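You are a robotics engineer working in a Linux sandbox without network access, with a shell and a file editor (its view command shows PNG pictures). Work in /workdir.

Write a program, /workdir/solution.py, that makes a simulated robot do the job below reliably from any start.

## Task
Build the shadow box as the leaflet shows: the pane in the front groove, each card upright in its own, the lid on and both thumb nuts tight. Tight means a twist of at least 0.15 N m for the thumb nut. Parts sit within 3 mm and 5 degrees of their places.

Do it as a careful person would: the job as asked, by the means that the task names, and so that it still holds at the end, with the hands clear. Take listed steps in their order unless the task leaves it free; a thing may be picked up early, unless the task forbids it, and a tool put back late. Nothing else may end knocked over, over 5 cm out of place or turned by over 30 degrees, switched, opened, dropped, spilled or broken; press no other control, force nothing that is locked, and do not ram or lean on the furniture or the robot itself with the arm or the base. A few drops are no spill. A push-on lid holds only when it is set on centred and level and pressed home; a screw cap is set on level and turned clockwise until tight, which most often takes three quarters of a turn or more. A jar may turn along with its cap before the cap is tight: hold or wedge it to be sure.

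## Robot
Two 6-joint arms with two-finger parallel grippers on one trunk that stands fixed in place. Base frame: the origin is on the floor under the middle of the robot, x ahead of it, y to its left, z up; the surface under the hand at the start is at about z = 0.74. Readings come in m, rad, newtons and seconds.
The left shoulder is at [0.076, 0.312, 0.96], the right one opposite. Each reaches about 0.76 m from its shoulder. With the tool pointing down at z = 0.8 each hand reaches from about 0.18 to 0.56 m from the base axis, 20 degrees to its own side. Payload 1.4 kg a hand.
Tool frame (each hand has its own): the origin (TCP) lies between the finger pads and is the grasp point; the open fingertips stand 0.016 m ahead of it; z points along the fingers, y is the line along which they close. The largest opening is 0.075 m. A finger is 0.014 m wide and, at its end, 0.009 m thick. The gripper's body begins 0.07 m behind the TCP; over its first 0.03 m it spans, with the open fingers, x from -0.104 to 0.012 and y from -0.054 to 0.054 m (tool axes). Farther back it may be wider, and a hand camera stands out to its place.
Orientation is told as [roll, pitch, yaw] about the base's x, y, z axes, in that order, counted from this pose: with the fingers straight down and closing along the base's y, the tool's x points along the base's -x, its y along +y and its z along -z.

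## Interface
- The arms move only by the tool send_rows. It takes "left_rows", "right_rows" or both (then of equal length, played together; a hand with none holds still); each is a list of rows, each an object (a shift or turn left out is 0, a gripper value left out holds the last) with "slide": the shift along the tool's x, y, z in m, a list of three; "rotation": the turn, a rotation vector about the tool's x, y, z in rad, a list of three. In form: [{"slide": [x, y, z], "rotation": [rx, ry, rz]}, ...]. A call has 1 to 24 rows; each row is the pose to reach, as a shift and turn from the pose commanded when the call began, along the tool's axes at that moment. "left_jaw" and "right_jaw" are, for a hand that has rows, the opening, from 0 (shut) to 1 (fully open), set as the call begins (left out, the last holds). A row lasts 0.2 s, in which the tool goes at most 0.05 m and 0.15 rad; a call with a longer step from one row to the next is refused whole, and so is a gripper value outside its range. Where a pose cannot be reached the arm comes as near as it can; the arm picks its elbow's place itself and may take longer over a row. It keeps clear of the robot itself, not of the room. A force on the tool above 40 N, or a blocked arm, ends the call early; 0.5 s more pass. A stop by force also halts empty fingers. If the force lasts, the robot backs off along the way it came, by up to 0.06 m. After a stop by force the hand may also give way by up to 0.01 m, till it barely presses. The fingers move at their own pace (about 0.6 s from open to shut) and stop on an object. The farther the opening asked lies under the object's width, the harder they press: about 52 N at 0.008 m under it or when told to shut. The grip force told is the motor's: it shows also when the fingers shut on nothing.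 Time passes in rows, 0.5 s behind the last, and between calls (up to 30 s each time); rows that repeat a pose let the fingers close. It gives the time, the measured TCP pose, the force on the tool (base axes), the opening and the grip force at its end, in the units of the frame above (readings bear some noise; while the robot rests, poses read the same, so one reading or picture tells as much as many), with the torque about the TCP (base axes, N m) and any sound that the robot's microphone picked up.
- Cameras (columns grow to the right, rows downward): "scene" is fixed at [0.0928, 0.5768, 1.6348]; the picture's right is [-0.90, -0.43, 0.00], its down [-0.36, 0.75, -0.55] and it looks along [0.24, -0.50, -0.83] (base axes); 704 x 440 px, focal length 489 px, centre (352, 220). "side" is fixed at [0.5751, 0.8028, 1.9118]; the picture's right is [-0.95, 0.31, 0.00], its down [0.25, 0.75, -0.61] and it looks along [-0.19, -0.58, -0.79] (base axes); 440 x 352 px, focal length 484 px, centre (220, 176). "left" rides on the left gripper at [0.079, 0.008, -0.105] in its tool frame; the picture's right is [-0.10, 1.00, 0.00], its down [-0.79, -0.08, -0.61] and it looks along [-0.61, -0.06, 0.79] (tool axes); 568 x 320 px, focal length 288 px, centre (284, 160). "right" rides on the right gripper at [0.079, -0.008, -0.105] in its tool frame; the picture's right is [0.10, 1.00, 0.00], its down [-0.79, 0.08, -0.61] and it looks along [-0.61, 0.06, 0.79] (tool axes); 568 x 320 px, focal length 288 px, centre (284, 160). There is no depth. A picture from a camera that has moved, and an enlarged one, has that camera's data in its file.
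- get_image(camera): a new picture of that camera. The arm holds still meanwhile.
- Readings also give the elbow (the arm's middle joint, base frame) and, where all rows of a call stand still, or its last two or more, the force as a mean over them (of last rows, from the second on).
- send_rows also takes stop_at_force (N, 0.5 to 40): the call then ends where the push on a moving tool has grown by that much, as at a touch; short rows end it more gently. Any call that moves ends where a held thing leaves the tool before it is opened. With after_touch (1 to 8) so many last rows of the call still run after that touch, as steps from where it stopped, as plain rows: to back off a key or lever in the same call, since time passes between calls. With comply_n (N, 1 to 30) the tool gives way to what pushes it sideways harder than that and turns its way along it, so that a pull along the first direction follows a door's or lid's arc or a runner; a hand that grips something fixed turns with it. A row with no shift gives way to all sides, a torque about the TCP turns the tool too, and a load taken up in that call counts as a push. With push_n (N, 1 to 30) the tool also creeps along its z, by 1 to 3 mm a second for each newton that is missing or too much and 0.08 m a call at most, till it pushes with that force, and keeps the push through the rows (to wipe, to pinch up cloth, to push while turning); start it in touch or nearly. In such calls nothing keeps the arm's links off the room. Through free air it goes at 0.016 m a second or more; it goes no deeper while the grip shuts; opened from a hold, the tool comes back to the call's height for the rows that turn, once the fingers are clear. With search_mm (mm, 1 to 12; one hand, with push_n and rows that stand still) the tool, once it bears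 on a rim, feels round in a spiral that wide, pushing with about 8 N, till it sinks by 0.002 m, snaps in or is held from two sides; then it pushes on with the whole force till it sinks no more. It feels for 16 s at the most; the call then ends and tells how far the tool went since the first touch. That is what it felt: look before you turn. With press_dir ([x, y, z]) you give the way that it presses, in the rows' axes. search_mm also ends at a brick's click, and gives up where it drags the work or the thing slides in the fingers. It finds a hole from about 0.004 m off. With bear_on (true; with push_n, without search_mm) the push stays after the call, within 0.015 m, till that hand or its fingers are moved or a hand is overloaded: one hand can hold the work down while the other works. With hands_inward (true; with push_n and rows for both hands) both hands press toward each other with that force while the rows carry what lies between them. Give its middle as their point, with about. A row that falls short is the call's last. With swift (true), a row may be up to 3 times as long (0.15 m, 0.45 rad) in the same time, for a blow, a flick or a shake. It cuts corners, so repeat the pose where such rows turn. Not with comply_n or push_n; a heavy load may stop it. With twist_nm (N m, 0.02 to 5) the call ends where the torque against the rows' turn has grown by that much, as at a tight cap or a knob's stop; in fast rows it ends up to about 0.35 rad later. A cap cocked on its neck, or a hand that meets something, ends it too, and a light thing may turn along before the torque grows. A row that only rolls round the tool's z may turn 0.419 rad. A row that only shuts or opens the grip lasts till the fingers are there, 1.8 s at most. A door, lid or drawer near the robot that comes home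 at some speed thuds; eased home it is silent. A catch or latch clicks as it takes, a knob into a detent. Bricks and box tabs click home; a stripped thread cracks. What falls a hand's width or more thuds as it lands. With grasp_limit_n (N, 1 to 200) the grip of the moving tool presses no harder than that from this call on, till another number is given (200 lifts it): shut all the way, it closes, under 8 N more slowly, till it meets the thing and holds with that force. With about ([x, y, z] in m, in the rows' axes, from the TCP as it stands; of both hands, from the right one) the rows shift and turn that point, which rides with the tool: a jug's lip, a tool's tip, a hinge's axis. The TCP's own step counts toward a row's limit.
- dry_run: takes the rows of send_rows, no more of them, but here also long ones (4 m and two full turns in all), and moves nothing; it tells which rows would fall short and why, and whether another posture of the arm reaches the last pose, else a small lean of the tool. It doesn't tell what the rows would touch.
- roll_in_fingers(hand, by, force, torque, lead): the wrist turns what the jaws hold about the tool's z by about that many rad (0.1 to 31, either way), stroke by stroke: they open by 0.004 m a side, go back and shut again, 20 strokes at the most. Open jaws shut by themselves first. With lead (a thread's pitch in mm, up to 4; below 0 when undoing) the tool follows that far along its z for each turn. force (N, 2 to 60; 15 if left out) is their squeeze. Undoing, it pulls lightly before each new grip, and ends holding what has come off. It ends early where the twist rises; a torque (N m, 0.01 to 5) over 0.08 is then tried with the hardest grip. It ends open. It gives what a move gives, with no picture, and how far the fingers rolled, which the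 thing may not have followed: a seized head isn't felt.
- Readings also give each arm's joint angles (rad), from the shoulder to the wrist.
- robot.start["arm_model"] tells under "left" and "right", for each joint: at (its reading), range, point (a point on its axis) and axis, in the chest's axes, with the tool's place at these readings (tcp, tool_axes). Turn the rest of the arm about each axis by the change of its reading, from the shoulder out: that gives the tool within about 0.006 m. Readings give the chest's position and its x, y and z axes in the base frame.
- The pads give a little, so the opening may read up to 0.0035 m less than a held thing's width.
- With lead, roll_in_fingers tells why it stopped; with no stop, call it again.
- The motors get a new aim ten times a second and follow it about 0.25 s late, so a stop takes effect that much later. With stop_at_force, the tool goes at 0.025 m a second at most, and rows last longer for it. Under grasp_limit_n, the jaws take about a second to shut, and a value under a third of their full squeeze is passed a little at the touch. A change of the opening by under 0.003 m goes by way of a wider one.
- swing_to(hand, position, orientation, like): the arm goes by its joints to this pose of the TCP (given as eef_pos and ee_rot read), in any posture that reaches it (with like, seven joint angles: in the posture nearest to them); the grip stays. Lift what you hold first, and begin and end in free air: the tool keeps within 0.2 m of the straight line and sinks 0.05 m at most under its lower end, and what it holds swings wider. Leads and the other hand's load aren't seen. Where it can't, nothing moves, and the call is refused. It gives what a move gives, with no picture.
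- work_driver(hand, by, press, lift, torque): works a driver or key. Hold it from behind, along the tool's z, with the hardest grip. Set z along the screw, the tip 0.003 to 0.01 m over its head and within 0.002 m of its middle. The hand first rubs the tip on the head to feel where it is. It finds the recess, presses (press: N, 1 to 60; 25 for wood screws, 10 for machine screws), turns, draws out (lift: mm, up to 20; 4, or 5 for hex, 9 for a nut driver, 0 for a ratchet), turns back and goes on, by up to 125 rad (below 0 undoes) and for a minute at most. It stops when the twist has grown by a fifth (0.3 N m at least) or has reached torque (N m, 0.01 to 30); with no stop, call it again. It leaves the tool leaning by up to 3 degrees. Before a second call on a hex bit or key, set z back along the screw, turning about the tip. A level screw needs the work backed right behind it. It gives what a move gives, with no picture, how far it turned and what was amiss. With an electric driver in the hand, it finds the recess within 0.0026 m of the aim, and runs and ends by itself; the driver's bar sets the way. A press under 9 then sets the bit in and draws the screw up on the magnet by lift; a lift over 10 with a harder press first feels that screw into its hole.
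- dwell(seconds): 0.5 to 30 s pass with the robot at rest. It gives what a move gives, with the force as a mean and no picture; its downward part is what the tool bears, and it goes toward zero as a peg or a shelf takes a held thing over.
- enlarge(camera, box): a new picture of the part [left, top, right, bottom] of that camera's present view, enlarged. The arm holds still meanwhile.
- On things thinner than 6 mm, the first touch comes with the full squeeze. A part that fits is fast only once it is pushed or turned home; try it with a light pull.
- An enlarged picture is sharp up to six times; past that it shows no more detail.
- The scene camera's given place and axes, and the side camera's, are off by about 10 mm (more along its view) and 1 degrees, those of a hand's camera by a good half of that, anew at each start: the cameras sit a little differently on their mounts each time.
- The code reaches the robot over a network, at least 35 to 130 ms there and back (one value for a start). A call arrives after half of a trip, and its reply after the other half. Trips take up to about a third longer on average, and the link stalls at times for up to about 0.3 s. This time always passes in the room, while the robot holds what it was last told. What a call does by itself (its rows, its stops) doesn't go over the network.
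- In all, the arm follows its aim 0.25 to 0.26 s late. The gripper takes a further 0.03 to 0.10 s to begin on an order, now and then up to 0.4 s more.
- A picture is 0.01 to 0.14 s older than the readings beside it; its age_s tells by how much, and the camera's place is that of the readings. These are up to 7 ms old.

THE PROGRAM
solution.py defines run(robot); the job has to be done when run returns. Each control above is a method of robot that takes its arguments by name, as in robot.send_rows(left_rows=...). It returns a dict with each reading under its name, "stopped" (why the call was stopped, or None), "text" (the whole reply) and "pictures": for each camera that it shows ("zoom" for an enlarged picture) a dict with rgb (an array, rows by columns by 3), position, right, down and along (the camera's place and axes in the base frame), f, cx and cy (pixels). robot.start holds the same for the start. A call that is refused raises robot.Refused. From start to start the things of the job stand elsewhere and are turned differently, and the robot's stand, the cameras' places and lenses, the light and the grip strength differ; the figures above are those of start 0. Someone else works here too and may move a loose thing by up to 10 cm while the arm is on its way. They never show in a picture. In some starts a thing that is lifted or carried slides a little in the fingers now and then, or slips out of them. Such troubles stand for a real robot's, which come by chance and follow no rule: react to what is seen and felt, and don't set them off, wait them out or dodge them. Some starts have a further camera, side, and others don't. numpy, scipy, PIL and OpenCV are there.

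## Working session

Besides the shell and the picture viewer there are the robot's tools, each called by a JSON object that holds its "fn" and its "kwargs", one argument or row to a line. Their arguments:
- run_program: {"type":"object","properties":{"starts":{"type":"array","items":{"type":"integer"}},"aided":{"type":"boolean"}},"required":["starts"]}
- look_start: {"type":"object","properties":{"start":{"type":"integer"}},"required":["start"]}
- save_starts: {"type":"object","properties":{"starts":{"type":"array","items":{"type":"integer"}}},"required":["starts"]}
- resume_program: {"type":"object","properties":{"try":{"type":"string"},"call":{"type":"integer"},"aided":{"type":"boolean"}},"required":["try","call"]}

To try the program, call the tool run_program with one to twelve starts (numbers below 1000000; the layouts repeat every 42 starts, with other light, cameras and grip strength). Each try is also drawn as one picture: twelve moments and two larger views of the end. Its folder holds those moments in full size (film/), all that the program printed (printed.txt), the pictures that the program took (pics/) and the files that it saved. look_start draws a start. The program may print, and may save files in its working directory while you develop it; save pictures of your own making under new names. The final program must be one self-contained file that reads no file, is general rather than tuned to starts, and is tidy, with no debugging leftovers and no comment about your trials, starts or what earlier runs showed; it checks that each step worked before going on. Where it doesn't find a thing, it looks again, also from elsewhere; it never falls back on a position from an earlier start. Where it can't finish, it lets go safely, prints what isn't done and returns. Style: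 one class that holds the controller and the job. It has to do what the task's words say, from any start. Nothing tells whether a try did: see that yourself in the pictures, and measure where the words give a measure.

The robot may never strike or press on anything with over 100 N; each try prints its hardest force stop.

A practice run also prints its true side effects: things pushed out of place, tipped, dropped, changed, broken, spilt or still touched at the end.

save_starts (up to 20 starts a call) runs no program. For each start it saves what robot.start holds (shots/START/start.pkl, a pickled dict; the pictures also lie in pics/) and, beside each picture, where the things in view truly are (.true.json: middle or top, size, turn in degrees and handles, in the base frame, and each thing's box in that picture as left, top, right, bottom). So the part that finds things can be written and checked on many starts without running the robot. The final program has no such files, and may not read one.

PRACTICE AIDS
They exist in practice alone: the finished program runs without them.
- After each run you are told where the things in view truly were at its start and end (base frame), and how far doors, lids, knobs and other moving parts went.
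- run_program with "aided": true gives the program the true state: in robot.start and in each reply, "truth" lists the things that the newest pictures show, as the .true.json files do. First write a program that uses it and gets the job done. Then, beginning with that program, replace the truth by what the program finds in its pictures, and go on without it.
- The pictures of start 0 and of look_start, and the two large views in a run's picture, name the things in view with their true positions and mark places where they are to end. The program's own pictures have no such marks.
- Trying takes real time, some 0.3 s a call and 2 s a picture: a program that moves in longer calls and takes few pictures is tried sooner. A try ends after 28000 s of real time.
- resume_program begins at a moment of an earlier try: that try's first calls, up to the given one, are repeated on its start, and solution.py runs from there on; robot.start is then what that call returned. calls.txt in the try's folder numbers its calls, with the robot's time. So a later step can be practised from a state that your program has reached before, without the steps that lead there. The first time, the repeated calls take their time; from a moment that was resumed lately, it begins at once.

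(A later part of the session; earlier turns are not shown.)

{"fn": "run_program", "kwargs": {
  "starts": [637,666,631,633,635,640,643,646,649,652,655,659],
  "aided": false
}}

```text
start 637: the program ran to its end; ended at 200 s after 113 calls; force stops 0; side effects: none; picture: runs/069_start637/film.png
truly, at the start (base frame, m): box frame middle [0.414, -0.076, 0.808], turned 107.0 degrees; front pane middle [0.434, -0.308, 0.796], turned -96.0 degrees; snow card middle [0.496, 0.207, 0.796], turned -64.0 degrees; fir card middle [0.482, -0.313, 0.796], turned -96.0 degrees; village card middle [0.452, 0.187, 0.796], turned -64.0 degrees; hill card middle [0.529, -0.318, 0.796], turned -96.0 degrees; mountain card middle [0.539, 0.228, 0.796], turned -64.0 degrees; sky card middle [0.577, -0.323, 0.796], turned -96.0 degrees; backing card middle [0.582, 0.249, 0.796], turned -64.0 degrees; frame lid middle [0.337, 0.138, 0.753], turned -90.0 degrees; thumb nut middle [0.3, -0.231, 0.747], turned 54.0 degrees; thumb nut middle [0.367, -0.268, 0.747], turned 70.0 degrees; ribbon reel middle [0.385, 0.505, 0.749], turned -80.0 degrees; red mailer right inner wall middle [0.393, 0.635, 0.741], turned to -0.0 degrees (shut 90.0, open 0.0); red mailer right wall top middle [0.393, 0.665, 0.741], turned to -0.0 degrees (shut 90.0, open 0.0); card holder middle [0.505, -0.315, 0.754], turned -96.0 degrees
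truly, at the end (base frame, m): box frame middle [0.399, -0.067, 0.808], turned 149.0 degrees; front pane middle [0.412, -0.299, 0.796], turned -100.0 degrees; snow card middle [0.496, 0.207, 0.796], turned -64.0 degrees; fir card middle [0.459, -0.307, 0.796], turned -100.0 degrees; village card middle [0.452, 0.186, 0.796], turned -64.0 degrees; hill card middle [0.507, -0.316, 0.796], turned -101.0 degrees; mountain card middle [0.539, 0.228, 0.796], turned -64.0 degrees; sky card middle [0.611, -0.335, 0.745], turned -100.0 degrees; backing card middle [0.377, -0.102, 0.808], turned -31.0 degrees; frame lid middle [0.337, 0.138, 0.753], turned -90.0 degrees; thumb nut middle [0.3, -0.231, 0.747], turned 54.0 degrees; thumb nut middle [0.367, -0.268, 0.747], turned 70.0 degrees
truly, parts that move: red mailer right inner wall turns from 90 (shut) to 0 (open) degrees: -0 at the start, -0 to -0 on the way, -0 at the end; red mailer right wall top turns from 90 (shut) to 0 (open) degrees: -0 at the start, -0 to -0 on the way, -0 at the end
Stopped: the sky has fallen. Not done: sky, mountain, hill, village, fir, snow, pane, lid, first nut, second nut.

start 666: the program ran to its end; ended at 1070 s after 589 calls; force stops 1, the hardest at 40 N; side effects: none; picture: runs/069_start666/film.png
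truly, at the start (base frame, m): box frame middle [0.424, -0.112, 0.808], turned 68.0 degrees; front pane middle [0.4, -0.382, 0.796], turned -82.0 degrees; snow card middle [0.481, 0.131, 0.796], turned -89.0 degrees; fir card middle [0.447, -0.375, 0.796], turned -82.0 degrees; village card middle [0.433, 0.13, 0.796], turned -89.0 degrees; hill card middle [0.495, -0.368, 0.796], turned -82.0 degrees; mountain card middle [0.529, 0.132, 0.796], turned -89.0 degrees; sky card middle [0.542, -0.361, 0.796], turned -82.0 degrees; backing card middle [0.577, 0.133, 0.796], turned -89.0 degrees; frame lid middle [0.29, 0.117, 0.753], turned -89.0 degrees; thumb nut middle [0.238, -0.233, 0.747], turned 97.0 degrees; thumb nut middle [0.336, -0.358, 0.747], turned -60.0 degrees; ribbon reel middle [0.335, 0.455, 0.749], turned -80.0 degrees; red mailer right inner wall middle [0.343, 0.585, 0.741], turned to -0.0 degrees (shut 90.0, open 0.0); card holder middle [0.471, -0.372, 0.754], turned -82.0 degrees; red mailer right wall top middle [0.343, 0.615, 0.741], turned to -0.0 degrees (shut 90.0, open 0.0)
truly, at the end (base frame, m): box frame middle [0.41, -0.116, 0.808], turned 88.0 degrees; front pane middle [0.452, -0.118, 0.808], turned 88.0 degrees; snow card middle [0.44, -0.117, 0.808], turned -92.0 degrees; fir card middle [0.428, -0.117, 0.808], turned 88.0 degrees; village card middle [0.416, -0.117, 0.808], turned -92.0 degrees; hill card middle [0.404, -0.117, 0.808], turned 88.0 degrees; mountain card middle [0.392, -0.116, 0.808], turned -92.0 degrees; sky card middle [0.38, -0.114, 0.808], turned 88.0 degrees; backing card middle [0.368, -0.115, 0.808], turned -92.0 degrees; frame lid middle [0.409, -0.116, 0.872], turned -92.0 degrees; thumb nut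 middle [0.413, -0.036, 0.874], turned 115.0 degrees; thumb nut middle [0.407, -0.196, 0.874], turned -9.0 degrees; card holder middle [0.506, 0.132, 0.754], turned -89.0 degrees; ribbon reel middle [0.335, 0.455, 0.749], turned -80.0 degrees; red mailer right inner wall middle [0.343, 0.585, 0.741], turned to -0.0 degrees (shut 90.0, open 0.0)
truly, parts that move: red mailer right inner wall turns from 90 (shut) to 0 (open) degrees: -0 at the start, -0 to -0 on the way, -0 at the end; red mailer right wall top turns from 90 (shut) to 0 (open) degrees: -0 at the start, -0 to -0 on the way, -0 at the end

start 631: the program ran to its end; ended at 1121 s after 618 calls; force stops 0; side effects: none; picture: runs/069_start631/film.png
truly, at the start (base frame, m): box frame middle [0.434, -0.051, 0.808], turned 159.0 degrees; front pane middle [0.318, -0.272, 0.796], turned -94.0 degrees; snow card middle [0.44, 0.175, 0.796], turned -87.0 degrees; fir card middle [0.366, -0.276, 0.796], turned -94.0 degrees; village card middle [0.392, 0.173, 0.796], turned -87.0 degrees; hill card middle [0.414, -0.279, 0.796], turned -94.0 degrees; mountain card middle [0.488, 0.178, 0.796], turned -87.0 degrees; sky card middle [0.462, -0.282, 0.796], turned -94.0 degrees; backing card middle [0.536, 0.18, 0.796], turned -87.0 degrees; frame lid middle [0.236, 0.252, 0.753], turned -97.0 degrees; thumb nut middle [0.248, -0.152, 0.747], turned -2.0 degrees; thumb nut middle [0.252, -0.235, 0.747], turned 62.0 degrees; ribbon reel middle [0.285, 0.555, 0.749], turned -80.0 degrees; card holder middle [0.39, -0.277, 0.754], turned -94.0 degrees; red mailer right inner wall middle [0.293, 0.685, 0.741], turned to -0.0 degrees (shut 90.0, open 0.0); red mailer right wall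 top middle [0.293, 0.715, 0.741], turned to -0.0 degrees (shut 90.0, open 0.0)
truly, at the end (base frame, m): box frame middle [0.299, -0.02, 0.808], turned -62.0 degrees; front pane middle [0.262, -0.041, 0.808], turned -61.0 degrees; snow card middle [0.272, -0.035, 0.808], turned -62.0 degrees; fir card middle [0.283, -0.029, 0.808], turned -62.0 degrees; village card middle [0.293, -0.023, 0.808], turned -61.0 degrees; hill card middle [0.303, -0.017, 0.808], turned -62.0 degrees; mountain card middle [0.314, -0.011, 0.808], turned -62.0 degrees; sky card middle [0.325, -0.006, 0.808], turned -62.0 degrees; backing card middle [0.336, -0.001, 0.808], turned -62.0 degrees; frame lid middle [0.3, -0.02, 0.872], turned 118.0 degrees; thumb nut middle [0.337, -0.091, 0.874], turned 142.0 degrees; thumb nut middle [0.261, 0.05, 0.874], turned -53.0 degrees; card holder middle [0.463, 0.177, 0.754], turned -87.0 degrees
truly, parts that move: red mailer right inner wall turns from 90 (shut) to 0 (open) degrees: -0 at the start, -0 to -0 on the way, -0 at the end; red mailer right wall top turns from 90 (shut) to 0 (open) degrees: -0 at the start, -0 to -0 on the way, -0 at the end

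start 633: the program ran to its end; ended at 1201 s after 726 calls; force stops 0; side effects: none; picture: runs/069_start633/film.png
truly, at the start (base frame, m): box frame middle [0.556, -0.142, 0.808], turned -8.0 degrees; front pane middle [0.412, -0.344, 0.796], turned -106.0 degrees; snow card middle [0.488, 0.087, 0.796], turned -86.0 degrees; fir card middle [0.458, -0.357, 0.796], turned -106.0 degrees; village card middle [0.44, 0.083, 0.796], turned -86.0 degrees; hill card middle [0.504, -0.371, 0.796], turned -106.0 degrees; mountain card middle [0.536, 0.09, 0.796], turned -86.0 degrees; sky card middle [0.55, -0.384, 0.796], turned -106.0 degrees; backing card middle [0.584, 0.093, 0.796], turned -86.0 degrees; frame lid middle [0.339, 0.089, 0.753], turned -91.0 degrees; thumb nut middle [0.372, -0.177, 0.747], turned 91.0 degrees; thumb nut middle [0.35, -0.292, 0.747], turned 100.0 degrees; ribbon reel middle [0.385, 0.455, 0.749], turned -80.0 degrees; red mailer right inner wall middle [0.393, 0.585, 0.741], turned to -0.0 degrees (shut 90.0, open 0.0); red mailer right wall top middle [0.393, 0.615, 0.741], turned to -0.0 degrees (shut 90.0, open 0.0); red mailer right front ear middle [0.315, 0.655, 0.741], turned to -0.0 degrees (shut 90.0, open 0.0)
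truly, at the end (base frame, m): box frame middle [0.453, -0.138, 0.808], turned -45.0 degrees; front pane middle [0.424, -0.169, 0.808], turned -45.0 degrees; snow card middle [0.432, -0.159, 0.808], turned -45.0 degrees; fir card middle [0.44, -0.151, 0.808], turned 135.0 degrees; village card middle [0.449, -0.143, 0.808], turned -45.0 degrees; hill card middle [0.457, -0.133, 0.808], turned -45.0 degrees; mountain card middle [0.466, -0.125, 0.808], turned -45.0 degrees; sky card middle [0.474, -0.117, 0.808], turned 135.0 degrees; backing card middle [0.483, -0.109, 0.808], turned -45.0 degrees; frame lid middle [0.453, -0.139, 0.872], turned -45.0 degrees; thumb nut middle [0.396, -0.082, 0.874], turned -120.0 degrees; thumb nut middle [0.51, -0.195, 0.874], turned -169.0 degrees; card holder middle [0.508, 0.091, 0.754], turned -63.0 degrees; ribbon reel middle [0.385, 0.455, 0.749], turned -80.0 degrees
truly, parts that move: red mailer right inner wall turns from 90 (shut) to 0 (open) degrees: -0 at the start, -0 to -0 on the way, -0 at the end; red mailer right wall top turns from 90 (shut) to 0 (open) degrees: -0 at the start, -0 to -0 on the way, -0 at the end; red mailer right front ear turns from 90 (shut) to 0 (open) degrees: -0 at the start, -0 to -0 on the way, -0 at the end

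start 635: the program ran to its end; ended at 923 s after 600 calls; force stops 2, the hardest at 40 N; side effects: none; picture: runs/069_start635/film.png
truly, at the start (base frame, m): box frame middle [0.413, -0.094, 0.808], turned -140.0 degrees; front pane middle [0.484, -0.356, 0.796], turned -67.0 degrees; snow card middle [0.546, 0.093, 0.796], turned -96.0 degrees; fir card middle [0.528, -0.338, 0.796], turned -67.0 degrees; village card middle [0.498, 0.097, 0.796], turned -96.0 degrees; hill card middle [0.572, -0.319, 0.796], turned -67.0 degrees; mountain card middle [0.593, 0.088, 0.796], turned -96.0 degrees; sky card middle [0.617, -0.3, 0.796], turned -67.0 degrees; backing card middle [0.641, 0.083, 0.796], turned -96.0 degrees; frame lid middle [0.382, 0.156, 0.753], turned 93.0 degrees; thumb nut middle [0.347, -0.298, 0.747], turned 48.0 degrees; thumb nut middle [0.307, -0.389, 0.747], turned 126.0 degrees; ribbon reel middle [0.385, 0.455, 0.749], turned -80.0 degrees; red mailer right inner wall middle [0.393, 0.585, 0.741], turned to -0.0 degrees (shut 90.0, open 0.0); red mailer right wall top middle [0.393, 0.615, 0.741], turned to -0.0 degrees (shut 90.0, open 0.0); red mailer right front ear middle [0.315, 0.654, 0.741], turned to -0.0 degrees (shut 90.0, open 0.0)
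truly, at the end (base frame, m): box frame middle [0.394, -0.101, 0.808], turned -145.0 degrees; front pane middle [0.37, -0.066, 0.808], turned 35.0 degrees; snow card middle [0.376, -0.077, 0.808], turned -145.0 degrees; fir card middle [0.384, -0.086, 0.808], turned 35.0 degrees; village card middle [0.391, -0.096, 0.808], turned -145.0 degrees; hill card middle [0.398, -0.106, 0.808], turned 35.0 degrees; mountain card middle [0.405, -0.115, 0.808], turned -145.0 degrees; sky card middle [0.412, -0.125, 0.808], turned 35.0 degrees; backing card middle [0.418, -0.135, 0.808], turned -145.0 degrees; frame lid middle [0.394, -0.102, 0.872], turned 35.0 degrees; thumb nut middle [0.328, -0.147, 0.874], turned 114.0 degrees; thumb nut middle [0.459, -0.055, 0.88], turned 80.0 degrees; ribbon reel middle [0.385, 0.455, 0.749], turned -80.0 degrees; card holder middle [0.557, -0.325, 0.754], turned -69.0 degrees
truly, parts that move: red mailer right inner wall turns from 90 (shut) to 0 (open) degrees: -0 at the start, -0 to -0 on the way, -0 at the end; red mailer right wall top turns from 90 (shut) to 0 (open) degrees: -0 at the start, -0 to -0 on the way, -0 at the end; red mailer right front ear turns from 90 (shut) to 0 (open) degrees: -0 at the start, -0 to -0 on the way, -0 at the end
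Stopped: the second nut was not found again. Not done: second nut.

start 640: the program ran to its end; ended at 1115 s after 631 calls; force stops 0; side effects: none; picture: runs/069_start640/film.png
truly, at the start (base frame, m): box frame middle [0.434, -0.131, 0.808], turned -179.0 degrees; front pane middle [0.429, -0.376, 0.796], turned -84.0 degrees; snow card middle [0.511, 0.093, 0.796], turned -73.0 degrees; fir card middle [0.477, -0.371, 0.796], turned -84.0 degrees; village card middle [0.465, 0.078, 0.796], turned -73.0 degrees; hill card middle [0.525, -0.366, 0.796], turned -84.0 degrees; mountain card middle [0.557, 0.107, 0.796], turned -73.0 degrees; sky card middle [0.572, -0.36, 0.796], turned -84.0 degrees; backing card middle [0.603, 0.121, 0.796], turned -73.0 degrees; frame lid middle [0.332, 0.157, 0.753], turned -90.0 degrees; thumb nut middle [0.459, -0.249, 0.747], turned 112.0 degrees; thumb nut middle [0.278, -0.353, 0.747], turned 101.0 degrees; ribbon reel middle [0.385, 0.455, 0.749], turned -80.0 degrees; red mailer right inner wall middle [0.393, 0.585, 0.741], turned to -0.0 degrees (shut 90.0, open 0.0); red mailer right wall top middle [0.393, 0.615, 0.741], turned to -0.0 degrees (shut 90.0, open 0.0); red mailer right front ear middle [0.315, 0.654, 0.741], turned to -0.0 degrees (shut 90.0, open 0.0)
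truly, at the end (base frame, m): box frame middle [0.403, -0.082, 0.808], turned -88.0 degrees; front pane middle [0.361, -0.084, 0.808], turned -88.0 degrees; snow card middle [0.373, -0.084, 0.808], turned -88.0 degrees; fir card middle [0.385, -0.083, 0.808], turned 92.0 degrees; village card middle [0.397, -0.083, 0.808], turned -88.0 degrees; hill card middle [0.409, -0.082, 0.808], turned 92.0 degrees; mountain card middle [0.421, -0.082, 0.808], turned -88.0 degrees; sky card middle [0.433, -0.082, 0.808], turned 92.0 degrees; backing card middle [0.446, -0.082, 0.808], turned -88.0 degrees; frame lid middle [0.404, -0.083, 0.872], turned -88.0 degrees; thumb nut middle [0.406, -0.162, 0.874], turned 33.0 degrees; thumb nut middle [0.401, -0.003, 0.874], turned 55.0 degrees; ribbon reel middle [0.385, 0.455, 0.749], turned -80.0 degrees; card holder middle [0.534, 0.1, 0.754], turned -73.0 degrees
truly, parts that move: red mailer right inner wall turns from 90 (shut) to 0 (open) degrees: -0 at the start, -0 to -0 on the way, -0 at the end; red mailer right wall top turns from 90 (shut) to 0 (open) degrees: -0 at the start, -0 to -0 on the way, -0 at the end; red mailer right front ear turns from 90 (shut) to 0 (open) degrees: -0 at the start, -0 to -0 on the way, -0 at the end

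start 643: the program ran to its end; ended at 1436 s after 869 calls; force stops 0; side effects: none; picture: runs/069_start643/film.png
truly, at the start (base frame, m): box frame middle [0.381, -0.111, 0.808], turned -9.0 degrees; front pane middle [0.359, -0.337, 0.796], turned -101.0 degrees; snow card middle [0.418, 0.146, 0.796], turned -78.0 degrees; fir card middle [0.406, -0.346, 0.796], turned -101.0 degrees; village card middle [0.371, 0.136, 0.796], turned -78.0 degrees; hill card middle [0.453, -0.355, 0.796], turned -101.0 degrees; mountain card middle [0.465, 0.157, 0.796], turned -78.0 degrees; sky card middle [0.5, -0.364, 0.796], turned -101.0 degrees; backing card middle [0.512, 0.167, 0.796], turned -78.0 degrees; frame lid middle [0.232, 0.092, 0.753], turned -96.0 degrees; thumb nut middle [0.25, -0.146, 0.747], turned 98.0 degrees; thumb nut middle [0.225, -0.343, 0.747], turned -148.0 degrees; ribbon reel middle [0.285, 0.455, 0.749], turned -80.0 degrees; red mailer right inner wall middle [0.293, 0.585, 0.741], turned to -0.0 degrees (shut 90.0, open 0.0); red mailer right wall top middle [0.293, 0.615, 0.741], turned to -0.0 degrees (shut 90.0, open 0.0); red mailer right outer wall middle [0.293, 0.646, 0.741], turned to -0.0 degrees (shut 90.0, open 0.0)
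truly, at the end (base frame, m): box frame middle [0.347, -0.072, 0.808], turned -30.0 degrees; front pane middle [0.326, -0.108, 0.808], turned -30.0 degrees; snow card middle [0.332, -0.098, 0.808], turned 150.0 degrees; fir card middle [0.339, -0.088, 0.808], turned -30.0 degrees; village card middle [0.344, -0.077, 0.808], turned 150.0 degrees; hill card middle [0.35, -0.067, 0.808], turned -30.0 degrees; mountain card middle [0.355, -0.056, 0.808], turned -30.0 degrees; sky card middle [0.362, -0.046, 0.808], turned -30.0 degrees; backing card middle [0.369, -0.036, 0.808], turned -30.0 degrees; frame lid middle [0.348, -0.073, 0.872], turned -31.0 degrees; thumb nut middle [0.278, -0.032, 0.874], turned -122.0 degrees; thumb nut middle [0.416, -0.112, 0.874], turned -143.0 degrees; card holder middle [0.441, 0.151, 0.754], turned -77.0 degrees; ribbon reel middle [0.285, 0.455, 0.749], turned -80.0 degrees
truly, parts that move: red mailer right inner wall turns from 90 (shut) to 0 (open) degrees: -0 at the start, -0 to -0 on the way, -0 at the end; red mailer right wall top turns from 90 (shut) to 0 (open) degrees: -0 at the start, -0 to -0 on the way, -0 at the end; red mailer right outer wall turns from 90 (shut) to 0 (open) degrees: -0 at the start, -0 to -0 on the way, -0 at the end

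start 646: the program ran to its end; ended at 1013 s after 562 calls; force stops 0; side effects: none; picture: runs/069_start646/film.png
truly, at the start (base frame, m): box frame middle [0.294, -0.062, 0.808], turned 164.0 degrees; front pane middle [0.342, -0.267, 0.796], turned -119.0 degrees; snow card middle [0.449, 0.21, 0.796], turned -126.0 degrees; fir card middle [0.384, -0.29, 0.796], turned -119.0 degrees; village card middle [0.41, 0.238, 0.796], turned -126.0 degrees; hill card middle [0.426, -0.314, 0.796], turned -119.0 degrees; mountain card middle [0.488, 0.182, 0.796], turned -126.0 degrees; sky card middle [0.468, -0.337, 0.796], turned -119.0 degrees; backing card middle [0.527, 0.154, 0.796], turned -126.0 degrees; frame lid middle [0.278, 0.138, 0.753], turned -98.0 degrees; thumb nut middle [0.231, -0.211, 0.747], turned 86.0 degrees; thumb nut middle [0.21, -0.331, 0.747], turned 153.0 degrees; card holder middle [0.405, -0.302, 0.754], turned -119.0 degrees; card holder middle [0.469, 0.196, 0.754], turned -126.0 degrees; shadow box leaflet middle [0.697, -0.145, 0.873], turned -97.0 degrees
truly, at the end (base frame, m): box frame middle [0.295, -0.06, 0.808], turned 164.0 degrees; front pane middle [0.307, -0.019, 0.808], turned 164.0 degrees; snow card middle [0.302, -0.031, 0.808], turned 164.0 degrees; fir card middle [0.3, -0.042, 0.808], turned 164.0 degrees; village card middle [0.297, -0.054, 0.808], turned 164.0 degrees; hill card middle [0.293, -0.066, 0.808], turned 164.0 degrees; mountain card middle [0.29, -0.077, 0.808], turned 164.0 degrees; sky card middle [0.286, -0.089, 0.808], turned 164.0 degrees; backing card middle [0.284, -0.1, 0.808], turned 164.0 degrees; frame lid middle [0.295, -0.06, 0.872], turned -16.0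 degrees; thumb nut middle [0.372, -0.081, 0.874], turned 88.0 degrees; thumb nut middle [0.218, -0.038, 0.874], turned 158.0 degrees; card holder middle [0.405, -0.302, 0.754], turned -119.0 degrees; card holder middle [0.467, 0.196, 0.754], turned -125.0 degrees; ribbon reel middle [0.285, 0.505, 0.749], turned -80.0 degrees
truly, parts that move: red mailer right inner wall turns from 90 (shut) to 0 (open) degrees: -0 at the start, -0 to -0 on the way, -0 at the end

start 649: the program ran to its end; ended at 1050 s after 604 calls; force stops 0; side effects: none; picture: runs/069_start649/film.png
truly, at the start (base frame, m): box frame middle [0.326, -0.064, 0.808], turned 90.0 degrees; front pane middle [0.443, -0.244, 0.796], turned -99.0 degrees; snow card middle [0.503, 0.139, 0.796], turned -97.0 degrees; fir card middle [0.491, -0.251, 0.796], turned -99.0 degrees; village card middle [0.455, 0.145, 0.796], turned -97.0 degrees; hill card middle [0.538, -0.259, 0.796], turned -99.0 degrees; mountain card middle [0.55, 0.133, 0.796], turned -97.0 degrees; sky card middle [0.585, -0.267, 0.796], turned -99.0 degrees; backing card middle [0.598, 0.128, 0.796], turned -97.0 degrees; frame lid middle [0.32, 0.207, 0.753], turned -95.0 degrees; thumb nut middle [0.349, -0.209, 0.747], turned 47.0 degrees; thumb nut middle [0.329, -0.299, 0.747], turned 85.0 degrees; ribbon reel middle [0.335, 0.505, 0.749], turned -80.0 degrees; red mailer right inner wall middle [0.343, 0.635, 0.741], turned to -0.0 degrees (shut 90.0, open 0.0); red mailer right wall top middle [0.343, 0.665, 0.741], turned to -0.0 degrees (shut 90.0, open 0.0); card holder middle [0.514, -0.255, 0.754], turned -99.0 degrees
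truly, at the end (base frame, m): box frame middle [0.322, -0.064, 0.808], turned 89.0 degrees; front pane middle [0.364, -0.064, 0.808], turned -91.0 degrees; snow card middle [0.353, -0.064, 0.808], turned -91.0 degrees; fir card middle [0.341, -0.064, 0.808], turned -91.0 degrees; village card middle [0.329, -0.064, 0.808], turned -91.0 degrees; hill card middle [0.317, -0.063, 0.808], turned -91.0 degrees; mountain card middle [0.304, -0.064, 0.808], turned -91.0 degrees; sky card middle [0.292, -0.064, 0.808], turned -91.0 degrees; backing card middle [0.28, -0.064, 0.808], turned -91.0 degrees; frame lid middle [0.323, -0.064, 0.872], turned -91.0 degrees; thumb nut middle [0.322, -0.144, 0.874], turned 127.0 degrees; thumb nut middle [0.323, 0.016, 0.874], turned 168.0 degrees; card holder middle [0.503, 0.144, 0.754], turned -87.0 degrees; ribbon reel middle [0.335, 0.505, 0.749], turned -80.0 degrees; card holder middle [0.506, -0.258, 0.754], turned -108.0 degrees
truly, parts that move: red mailer right inner wall turns from 90 (shut) to 0 (open) degrees: -0 at the start, -0 to -0 on the way, -0 at the end; red mailer right wall top turns from 90 (shut) to 0 (open) degrees: -0 at the start, -0 to -0 on the way, -0 at the end

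start 652: the program ran to its end; ended at 15 s after 14 calls; force stops 0; side effects: none; picture: runs/069_start652/film.png
truly, at the start (base frame, m): box frame middle [0.413, -0.096, 0.808], turned 102.0 degrees; front pane middle [0.358, -0.313, 0.796], turned -101.0 degrees; snow card middle [0.415, 0.121, 0.796], turned -69.0 degrees; fir card middle [0.405, -0.322, 0.796], turned -101.0 degrees; village card middle [0.37, 0.103, 0.796], turned -69.0 degrees; hill card middle [0.452, -0.331, 0.796], turned -101.0 degrees; mountain card middle [0.46, 0.138, 0.796], turned -69.0 degrees; sky card middle [0.499, -0.34, 0.796], turned -101.0 degrees; backing card middle [0.504, 0.155, 0.796], turned -69.0 degrees; frame lid middle [0.249, 0.122, 0.753], turned -99.0 degrees; thumb nut middle [0.244, -0.312, 0.747], turned 83.0 degrees; thumb nut middle [0.184, -0.268, 0.747], turned 97.0 degrees; ribbon reel middle [0.285, 0.455, 0.749], turned -80.0 degrees; red mailer right inner wall middle [0.293, 0.585, 0.741], turned to -0.0 degrees (shut 90.0, open 0.0); red mailer right wall top middle [0.293, 0.615, 0.741], turned to -0.0 degrees (shut 90.0, open 0.0); card holder middle [0.429, -0.327, 0.754], turned -101.0 degrees
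truly, at the end (base frame, m): box frame middle [0.413, -0.096, 0.808], turned 102.0 degrees; front pane middle [0.358, -0.313, 0.796], turned -101.0 degrees; snow card middle [0.415, 0.121, 0.796], turned -69.0 degrees; fir card middle [0.405, -0.322, 0.796], turned -101.0 degrees; village card middle [0.37, 0.103, 0.796], turned -69.0 degrees; hill card middle [0.452, -0.331, 0.796], turned -101.0 degrees; mountain card middle [0.46, 0.138, 0.796], turned -69.0 degrees; sky card middle [0.499, -0.34, 0.796], turned -101.0 degrees; backing card middle [0.504, 0.155, 0.796], turned -69.0 degrees; frame lid middle [0.249, 0.122, 0.753], turned -99.0 degrees; thumb nut middle [0.244, -0.312, 0.747], turned 83.0 degrees; thumb nut middle [0.184, -0.268, 0.747], turned 97.0 degrees; card holder middle [0.429, -0.327, 0.754], turned -101.0 degrees
truly, parts that move: red mailer right inner wall turns from 90 (shut) to 0 (open) degrees: -0 at the start, -0 to -0 on the way, -0 at the end; red mailer right wall top turns from 90 (shut) to 0 (open) degrees: -0 at the start, -0 to -0 on the way, -0 at the end
Stopped: the left camera does not show the fingers. Not done: backing, sky, mountain, hill, village, fir, snow, pane, lid, first nut, second nut.

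start 655: the program ran to its end; ended at 442 s after 289 calls; force stops 0; side effects: none; picture: runs/069_start655/film.png
truly, at the start (base frame, m): box frame middle [0.447, -0.1, 0.808], turned 135.0 degrees; front pane middle [0.334, -0.329, 0.796], turned -73.0 degrees; snow card middle [0.424, 0.153, 0.796], turned -101.0 degrees; fir card middle [0.38, -0.315, 0.796], turned -73.0 degrees; village card middle [0.377, 0.162, 0.796], turned -101.0 degrees; hill card middle [0.425, -0.3, 0.796], turned -73.0 degrees; mountain card middle [0.471, 0.144, 0.796], turned -101.0 degrees; sky card middle [0.471, -0.286, 0.796], turned -73.0 degrees; backing card middle [0.518, 0.135, 0.796], turned -101.0 degrees; frame lid middle [0.249, 0.093, 0.753], turned -95.0 degrees; thumb nut middle [0.196, -0.3, 0.747], turned -81.0 degrees; thumb nut middle [0.269, -0.337, 0.747], turned 107.0 degrees; ribbon reel middle [0.285, 0.455, 0.749], turned -80.0 degrees; card holder middle [0.402, -0.308, 0.754], turned -73.0 degrees; red mailer right inner wall middle [0.293, 0.585, 0.741], turned to -0.0 degrees (shut 90.0, open 0.0); red mailer right wall top middle [0.293, 0.615, 0.741], turned to -0.0 degrees (shut 90.0, open 0.0)
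truly, at the end (base frame, m): box frame middle [0.382, -0.074, 0.808], turned 151.0 degrees; front pane middle [0.299, -0.123, 0.804], turned 61.0 degrees; snow card middle [0.396, -0.047, 0.808], turned -29.0 degrees; fir card middle [0.391, -0.058, 0.808], turned 151.0 degrees; village card middle [0.385, -0.068, 0.808], turned -29.0 degrees; hill card middle [0.379, -0.078, 0.808], turned 151.0 degrees; mountain card middle [0.374, -0.09, 0.808], turned -29.0 degrees; sky card middle [0.368, -0.1, 0.808], turned 151.0 degrees; backing card middle [0.362, -0.111, 0.808], turned 151.0 degrees; frame lid middle [0.249, 0.093, 0.753], turned -95.0 degrees; thumb nut middle [0.196, -0.3, 0.747], turned -81.0 degrees; thumb nut middle [0.269, -0.337, 0.747], turned 107.0 degrees; card holder middle [0.403, -0.307, 0.754], turned -73.0 degrees
truly, parts that move: red mailer right inner wall turns from 90 (shut) to 0 (open) degrees: -0 at the start, -0 to -0 on the way, -0 at the end; red mailer right wall top turns from 90 (shut) to 0 (open) degrees: -0 at the start, -0 to -0 on the way, -0 at the end
Stopped: the pane has fallen. Not done: pane, lid, first nut, second nut.

start 659: the program ran to its end; ended at 1076 s after 628 calls; force stops 0; side effects: none; picture: runs/069_start659/film.png
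truly, at the start (base frame, m): box frame middle [0.451, -0.053, 0.808], turned 95.0 degrees; front pane middle [0.381, -0.277, 0.796], turned -74.0 degrees; snow card middle [0.484, 0.155, 0.796], turned -103.0 degrees; fir card middle [0.427, -0.263, 0.796], turned -74.0 degrees; village card middle [0.437, 0.166, 0.796], turned -103.0 degrees; hill card middle [0.473, -0.25, 0.796], turned -74.0 degrees; mountain card middle [0.53, 0.144, 0.796], turned -103.0 degrees; sky card middle [0.519, -0.237, 0.796], turned -74.0 degrees; backing card middle [0.577, 0.133, 0.796], turned -103.0 degrees; frame lid middle [0.317, 0.212, 0.753], turned -97.0 degrees; thumb nut middle [0.277, -0.192, 0.747], turned 8.0 degrees; thumb nut middle [0.263, -0.241, 0.747], turned 152.0 degrees; card holder middle [0.45, -0.257, 0.754], turned -74.0 degrees; card holder middle [0.507, 0.149, 0.754], turned -103.0 degrees; ribbon reel middle [0.335, 0.505, 0.749], turned -80.0 degrees; shadow box leaflet middle [0.734, -0.083, 0.873], turned -92.0 degrees
truly, at the end (base frame, m): box frame middle [0.347, -0.038, 0.808], turned 106.0 degrees; front pane middle [0.387, -0.026, 0.808], turned 106.0 degrees; snow card middle [0.375, -0.03, 0.808], turned -74.0 degrees; fir card middle [0.364, -0.032, 0.808], turned 106.0 degrees; village card middle [0.352, -0.037, 0.808], turned -74.0 degrees; hill card middle [0.341, -0.039, 0.808], turned 106.0 degrees; mountain card middle [0.329, -0.044, 0.808], turned -74.0 degrees; sky card middle [0.318, -0.046, 0.808], turned 106.0 degrees; backing card middle [0.306, -0.05, 0.808], turned -74.0 degrees; frame lid middle [0.346, -0.038, 0.872], turned -74.0 degrees; thumb nut middle [0.369, -0.115, 0.874], turned 111.0 degrees; thumb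 nut middle [0.324, 0.039, 0.874], turned -175.0 degrees; ribbon reel middle [0.335, 0.505, 0.749], turned -80.0 degrees; card holder middle [0.481, 0.168, 0.754], turned -83.0 degrees
truly, parts that move: red mailer right inner wall turns from 90 (shut) to 0 (open) degrees: -0 at the start, -0 to -0 on the way, -0 at the end
```

View /workdir/runs/069_start635/film.png

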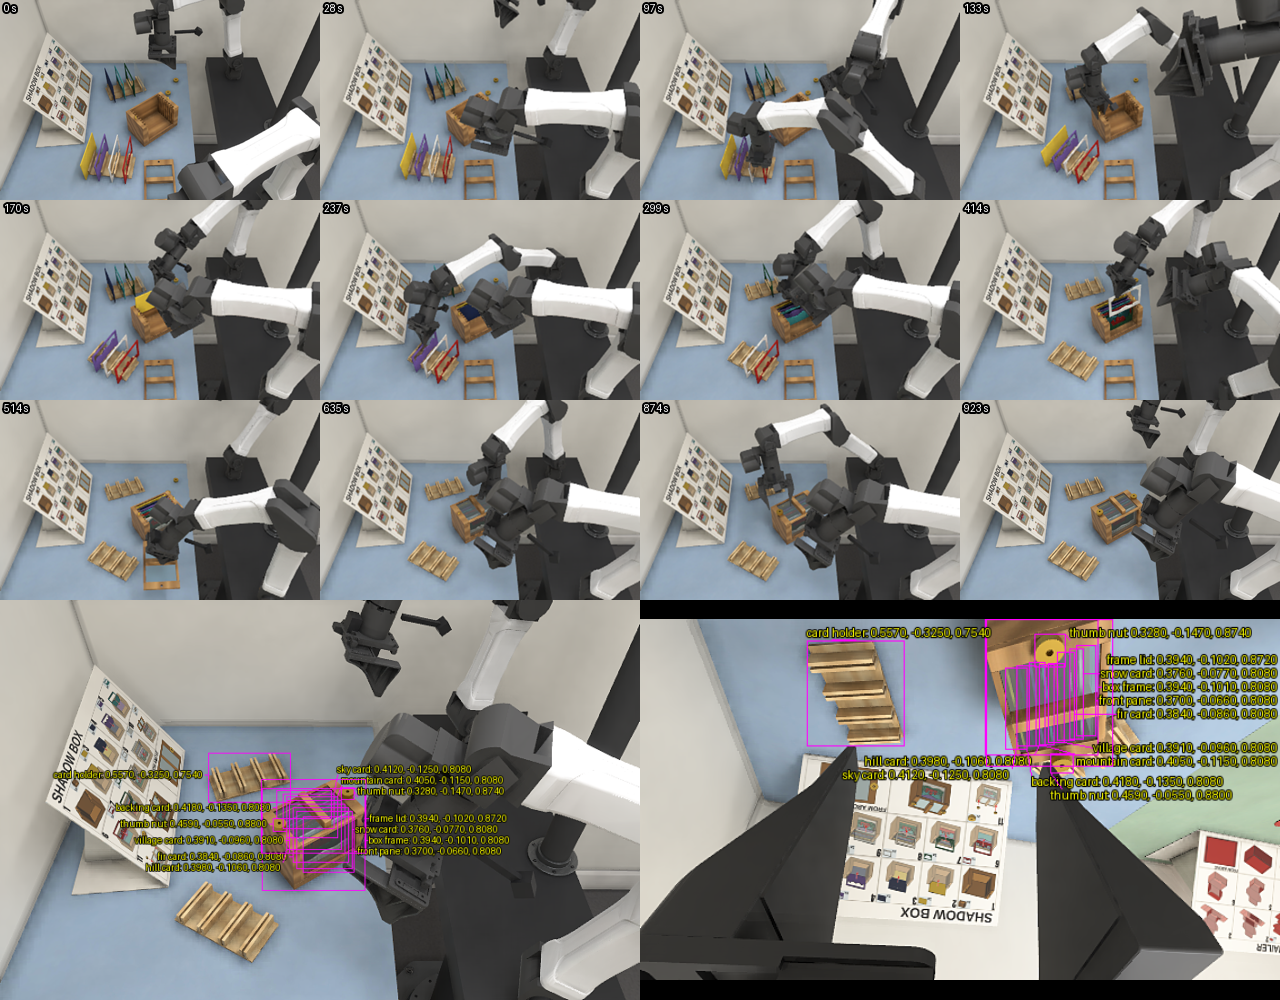

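```bash
cd /tmp/w && cat > /tmp/t10.py <<'E'
import cv2, glob, numpy as np, os
def sheet(files, cols, path, size=(426, 240)):
    ims = []
    for f in files:
        im = cv2.resize(cv2.imread(f), size); cv2.putText(im, os.path.basename(f)[:-4], (4, 16), 0, 0.55, (0, 0, 255), 2); ims.append(im)
    ims += [np.zeros_like(ims[0])] * (-len(ims) % cols)
    cv2.imwrite(path, np.vstack([np.hstack(ims[i:i + cols]) for i in range(0, len(ims), cols)]))
R = '/workdir/runs/069_start%d/pics/*.png'
P = lambda s: sorted(glob.glob(R % s))
sheet([f for f in P(652) if 'scene' not in f and 'side' not in f], 2, '/workdir/tmp/a.png', (568, 320))
sheet(P(635)[-36:-8], 4, '/workdir/tmp/b.png', (355, 200))
sheet(P(637)[-6:] + P(655)[-6:], 3, '/workdir/tmp/c.png')
E
python /tmp/t10.py; cd /workdir; tail -75 runs/069_start635/calls.txt | awk '{printf "%s:%s:%s ", $1,$2,$4}'; echo; echo; tail -25 runs/069_start637/calls.txt | awk '{printf "%s:%s:%s ", $1,$2,$4}'; echo; echo; tail -25 runs/069_start655/calls.txt | awk '{printf "%s:%s:%s ", $1,$2,$4}'
```

```text
526:827.3:enlarge 527:827.4:get_image 528:830.3:send_rows 529:831.1:send_rows 530:831.8:send_rows 531:832.6:send_rows 532:833.4:send_rows 533:833.5:enlarge 534:833.5:get_image 535:835.7:send_rows 536:835.8:enlarge 537:835.8:get_image 538:840.7:send_rows 539:843.1:send_rows 540:844.5:send_rows 541:847.7:send_rows 542:847.7:get_image 543:848.8:send_rows 544:849.6:send_rows 545:850.4:send_rows 546:851.1:send_rows 547:852.7:send_rows 548:854.1:send_rows 549:854.9:send_rows 550:854.9:get_image 551:856.0:send_rows 552:856.8:send_rows 553:857.6:send_rows 554:858.4:send_rows 555:859.9:send_rows 556:861.3:send_rows 557:862.1:send_rows 558:862.1:get_image 559:863.2:send_rows 560:864.0:send_rows 561:864.8:send_rows 562:865.6:send_rows 563:867.1:send_rows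 564:868.7:send_rows 565:869.5:send_rows 566:874.4:send_rows 567:875.2:send_rows 568:875.3:get_image 569:878.6:send_rows 570:879.4:send_rows 571:879.5:get_image 572:882.5:send_rows 573:883.3:send_rows 574:883.4:get_image 575:885.8:send_rows 576:886.5:send_rows 577:886.6:get_image 578:888.6:send_rows 579:889.4:send_rows 580:889.5:get_image 581:892.7:send_rows 582:893.4:send_rows 583:893.5:get_image 584:896.1:send_rows 585:896.9:send_rows 586:897.0:get_image 587:902.3:send_rows 588:903.1:send_rows 589:903.1:get_image 590:907.7:send_rows 591:908.5:send_rows 592:908.5:get_image 593:912.1:send_rows 594:912.9:send_rows 595:912.9:get_image 596:916.1:send_rows 597:916.9:send_rows 598:917.0:get_image 599:921.0:send_rows 600:922.9:send_rows 

89:164.6:get_image 90:166.7:send_rows 91:166.8:enlarge 92:166.9:get_image 93:169.5:send_rows 94:169.6:enlarge 95:169.7:get_image 96:172.7:send_rows 97:174.2:send_rows 98:175.6:send_rows 99:175.7:enlarge 100:175.8:get_image 101:179.3:send_rows 102:179.4:get_image 103:181.5:send_rows 104:183.2:send_rows 105:184.6:send_rows 106:186.4:send_rows 107:187.8:send_rows 108:188.6:send_rows 109:191.9:send_rows 110:192.7:send_rows 111:192.8:get_image 112:196.9:send_rows 113:200.2:send_rows 

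265:403.3:enlarge 266:403.4:get_image 267:406.6:send_rows 268:406.6:enlarge 269:406.7:get_image 270:410.1:send_rows 271:411.3:send_rows 272:412.9:send_rows 273:412.9:enlarge 274:413.0:get_image 275:417.4:send_rows 276:417.5:get_image 277:419.4:send_rows 278:420.9:send_rows 279:422.3:send_rows 280:424.7:send_rows 281:427.9:send_rows 282:430.6:send_rows 283:432.0:send_rows 284:433.2:send_rows 285:436.4:send_rows 286:437.2:send_rows 287:437.3:get_image 288:439.3:send_rows 289:441.6:send_rows 
```

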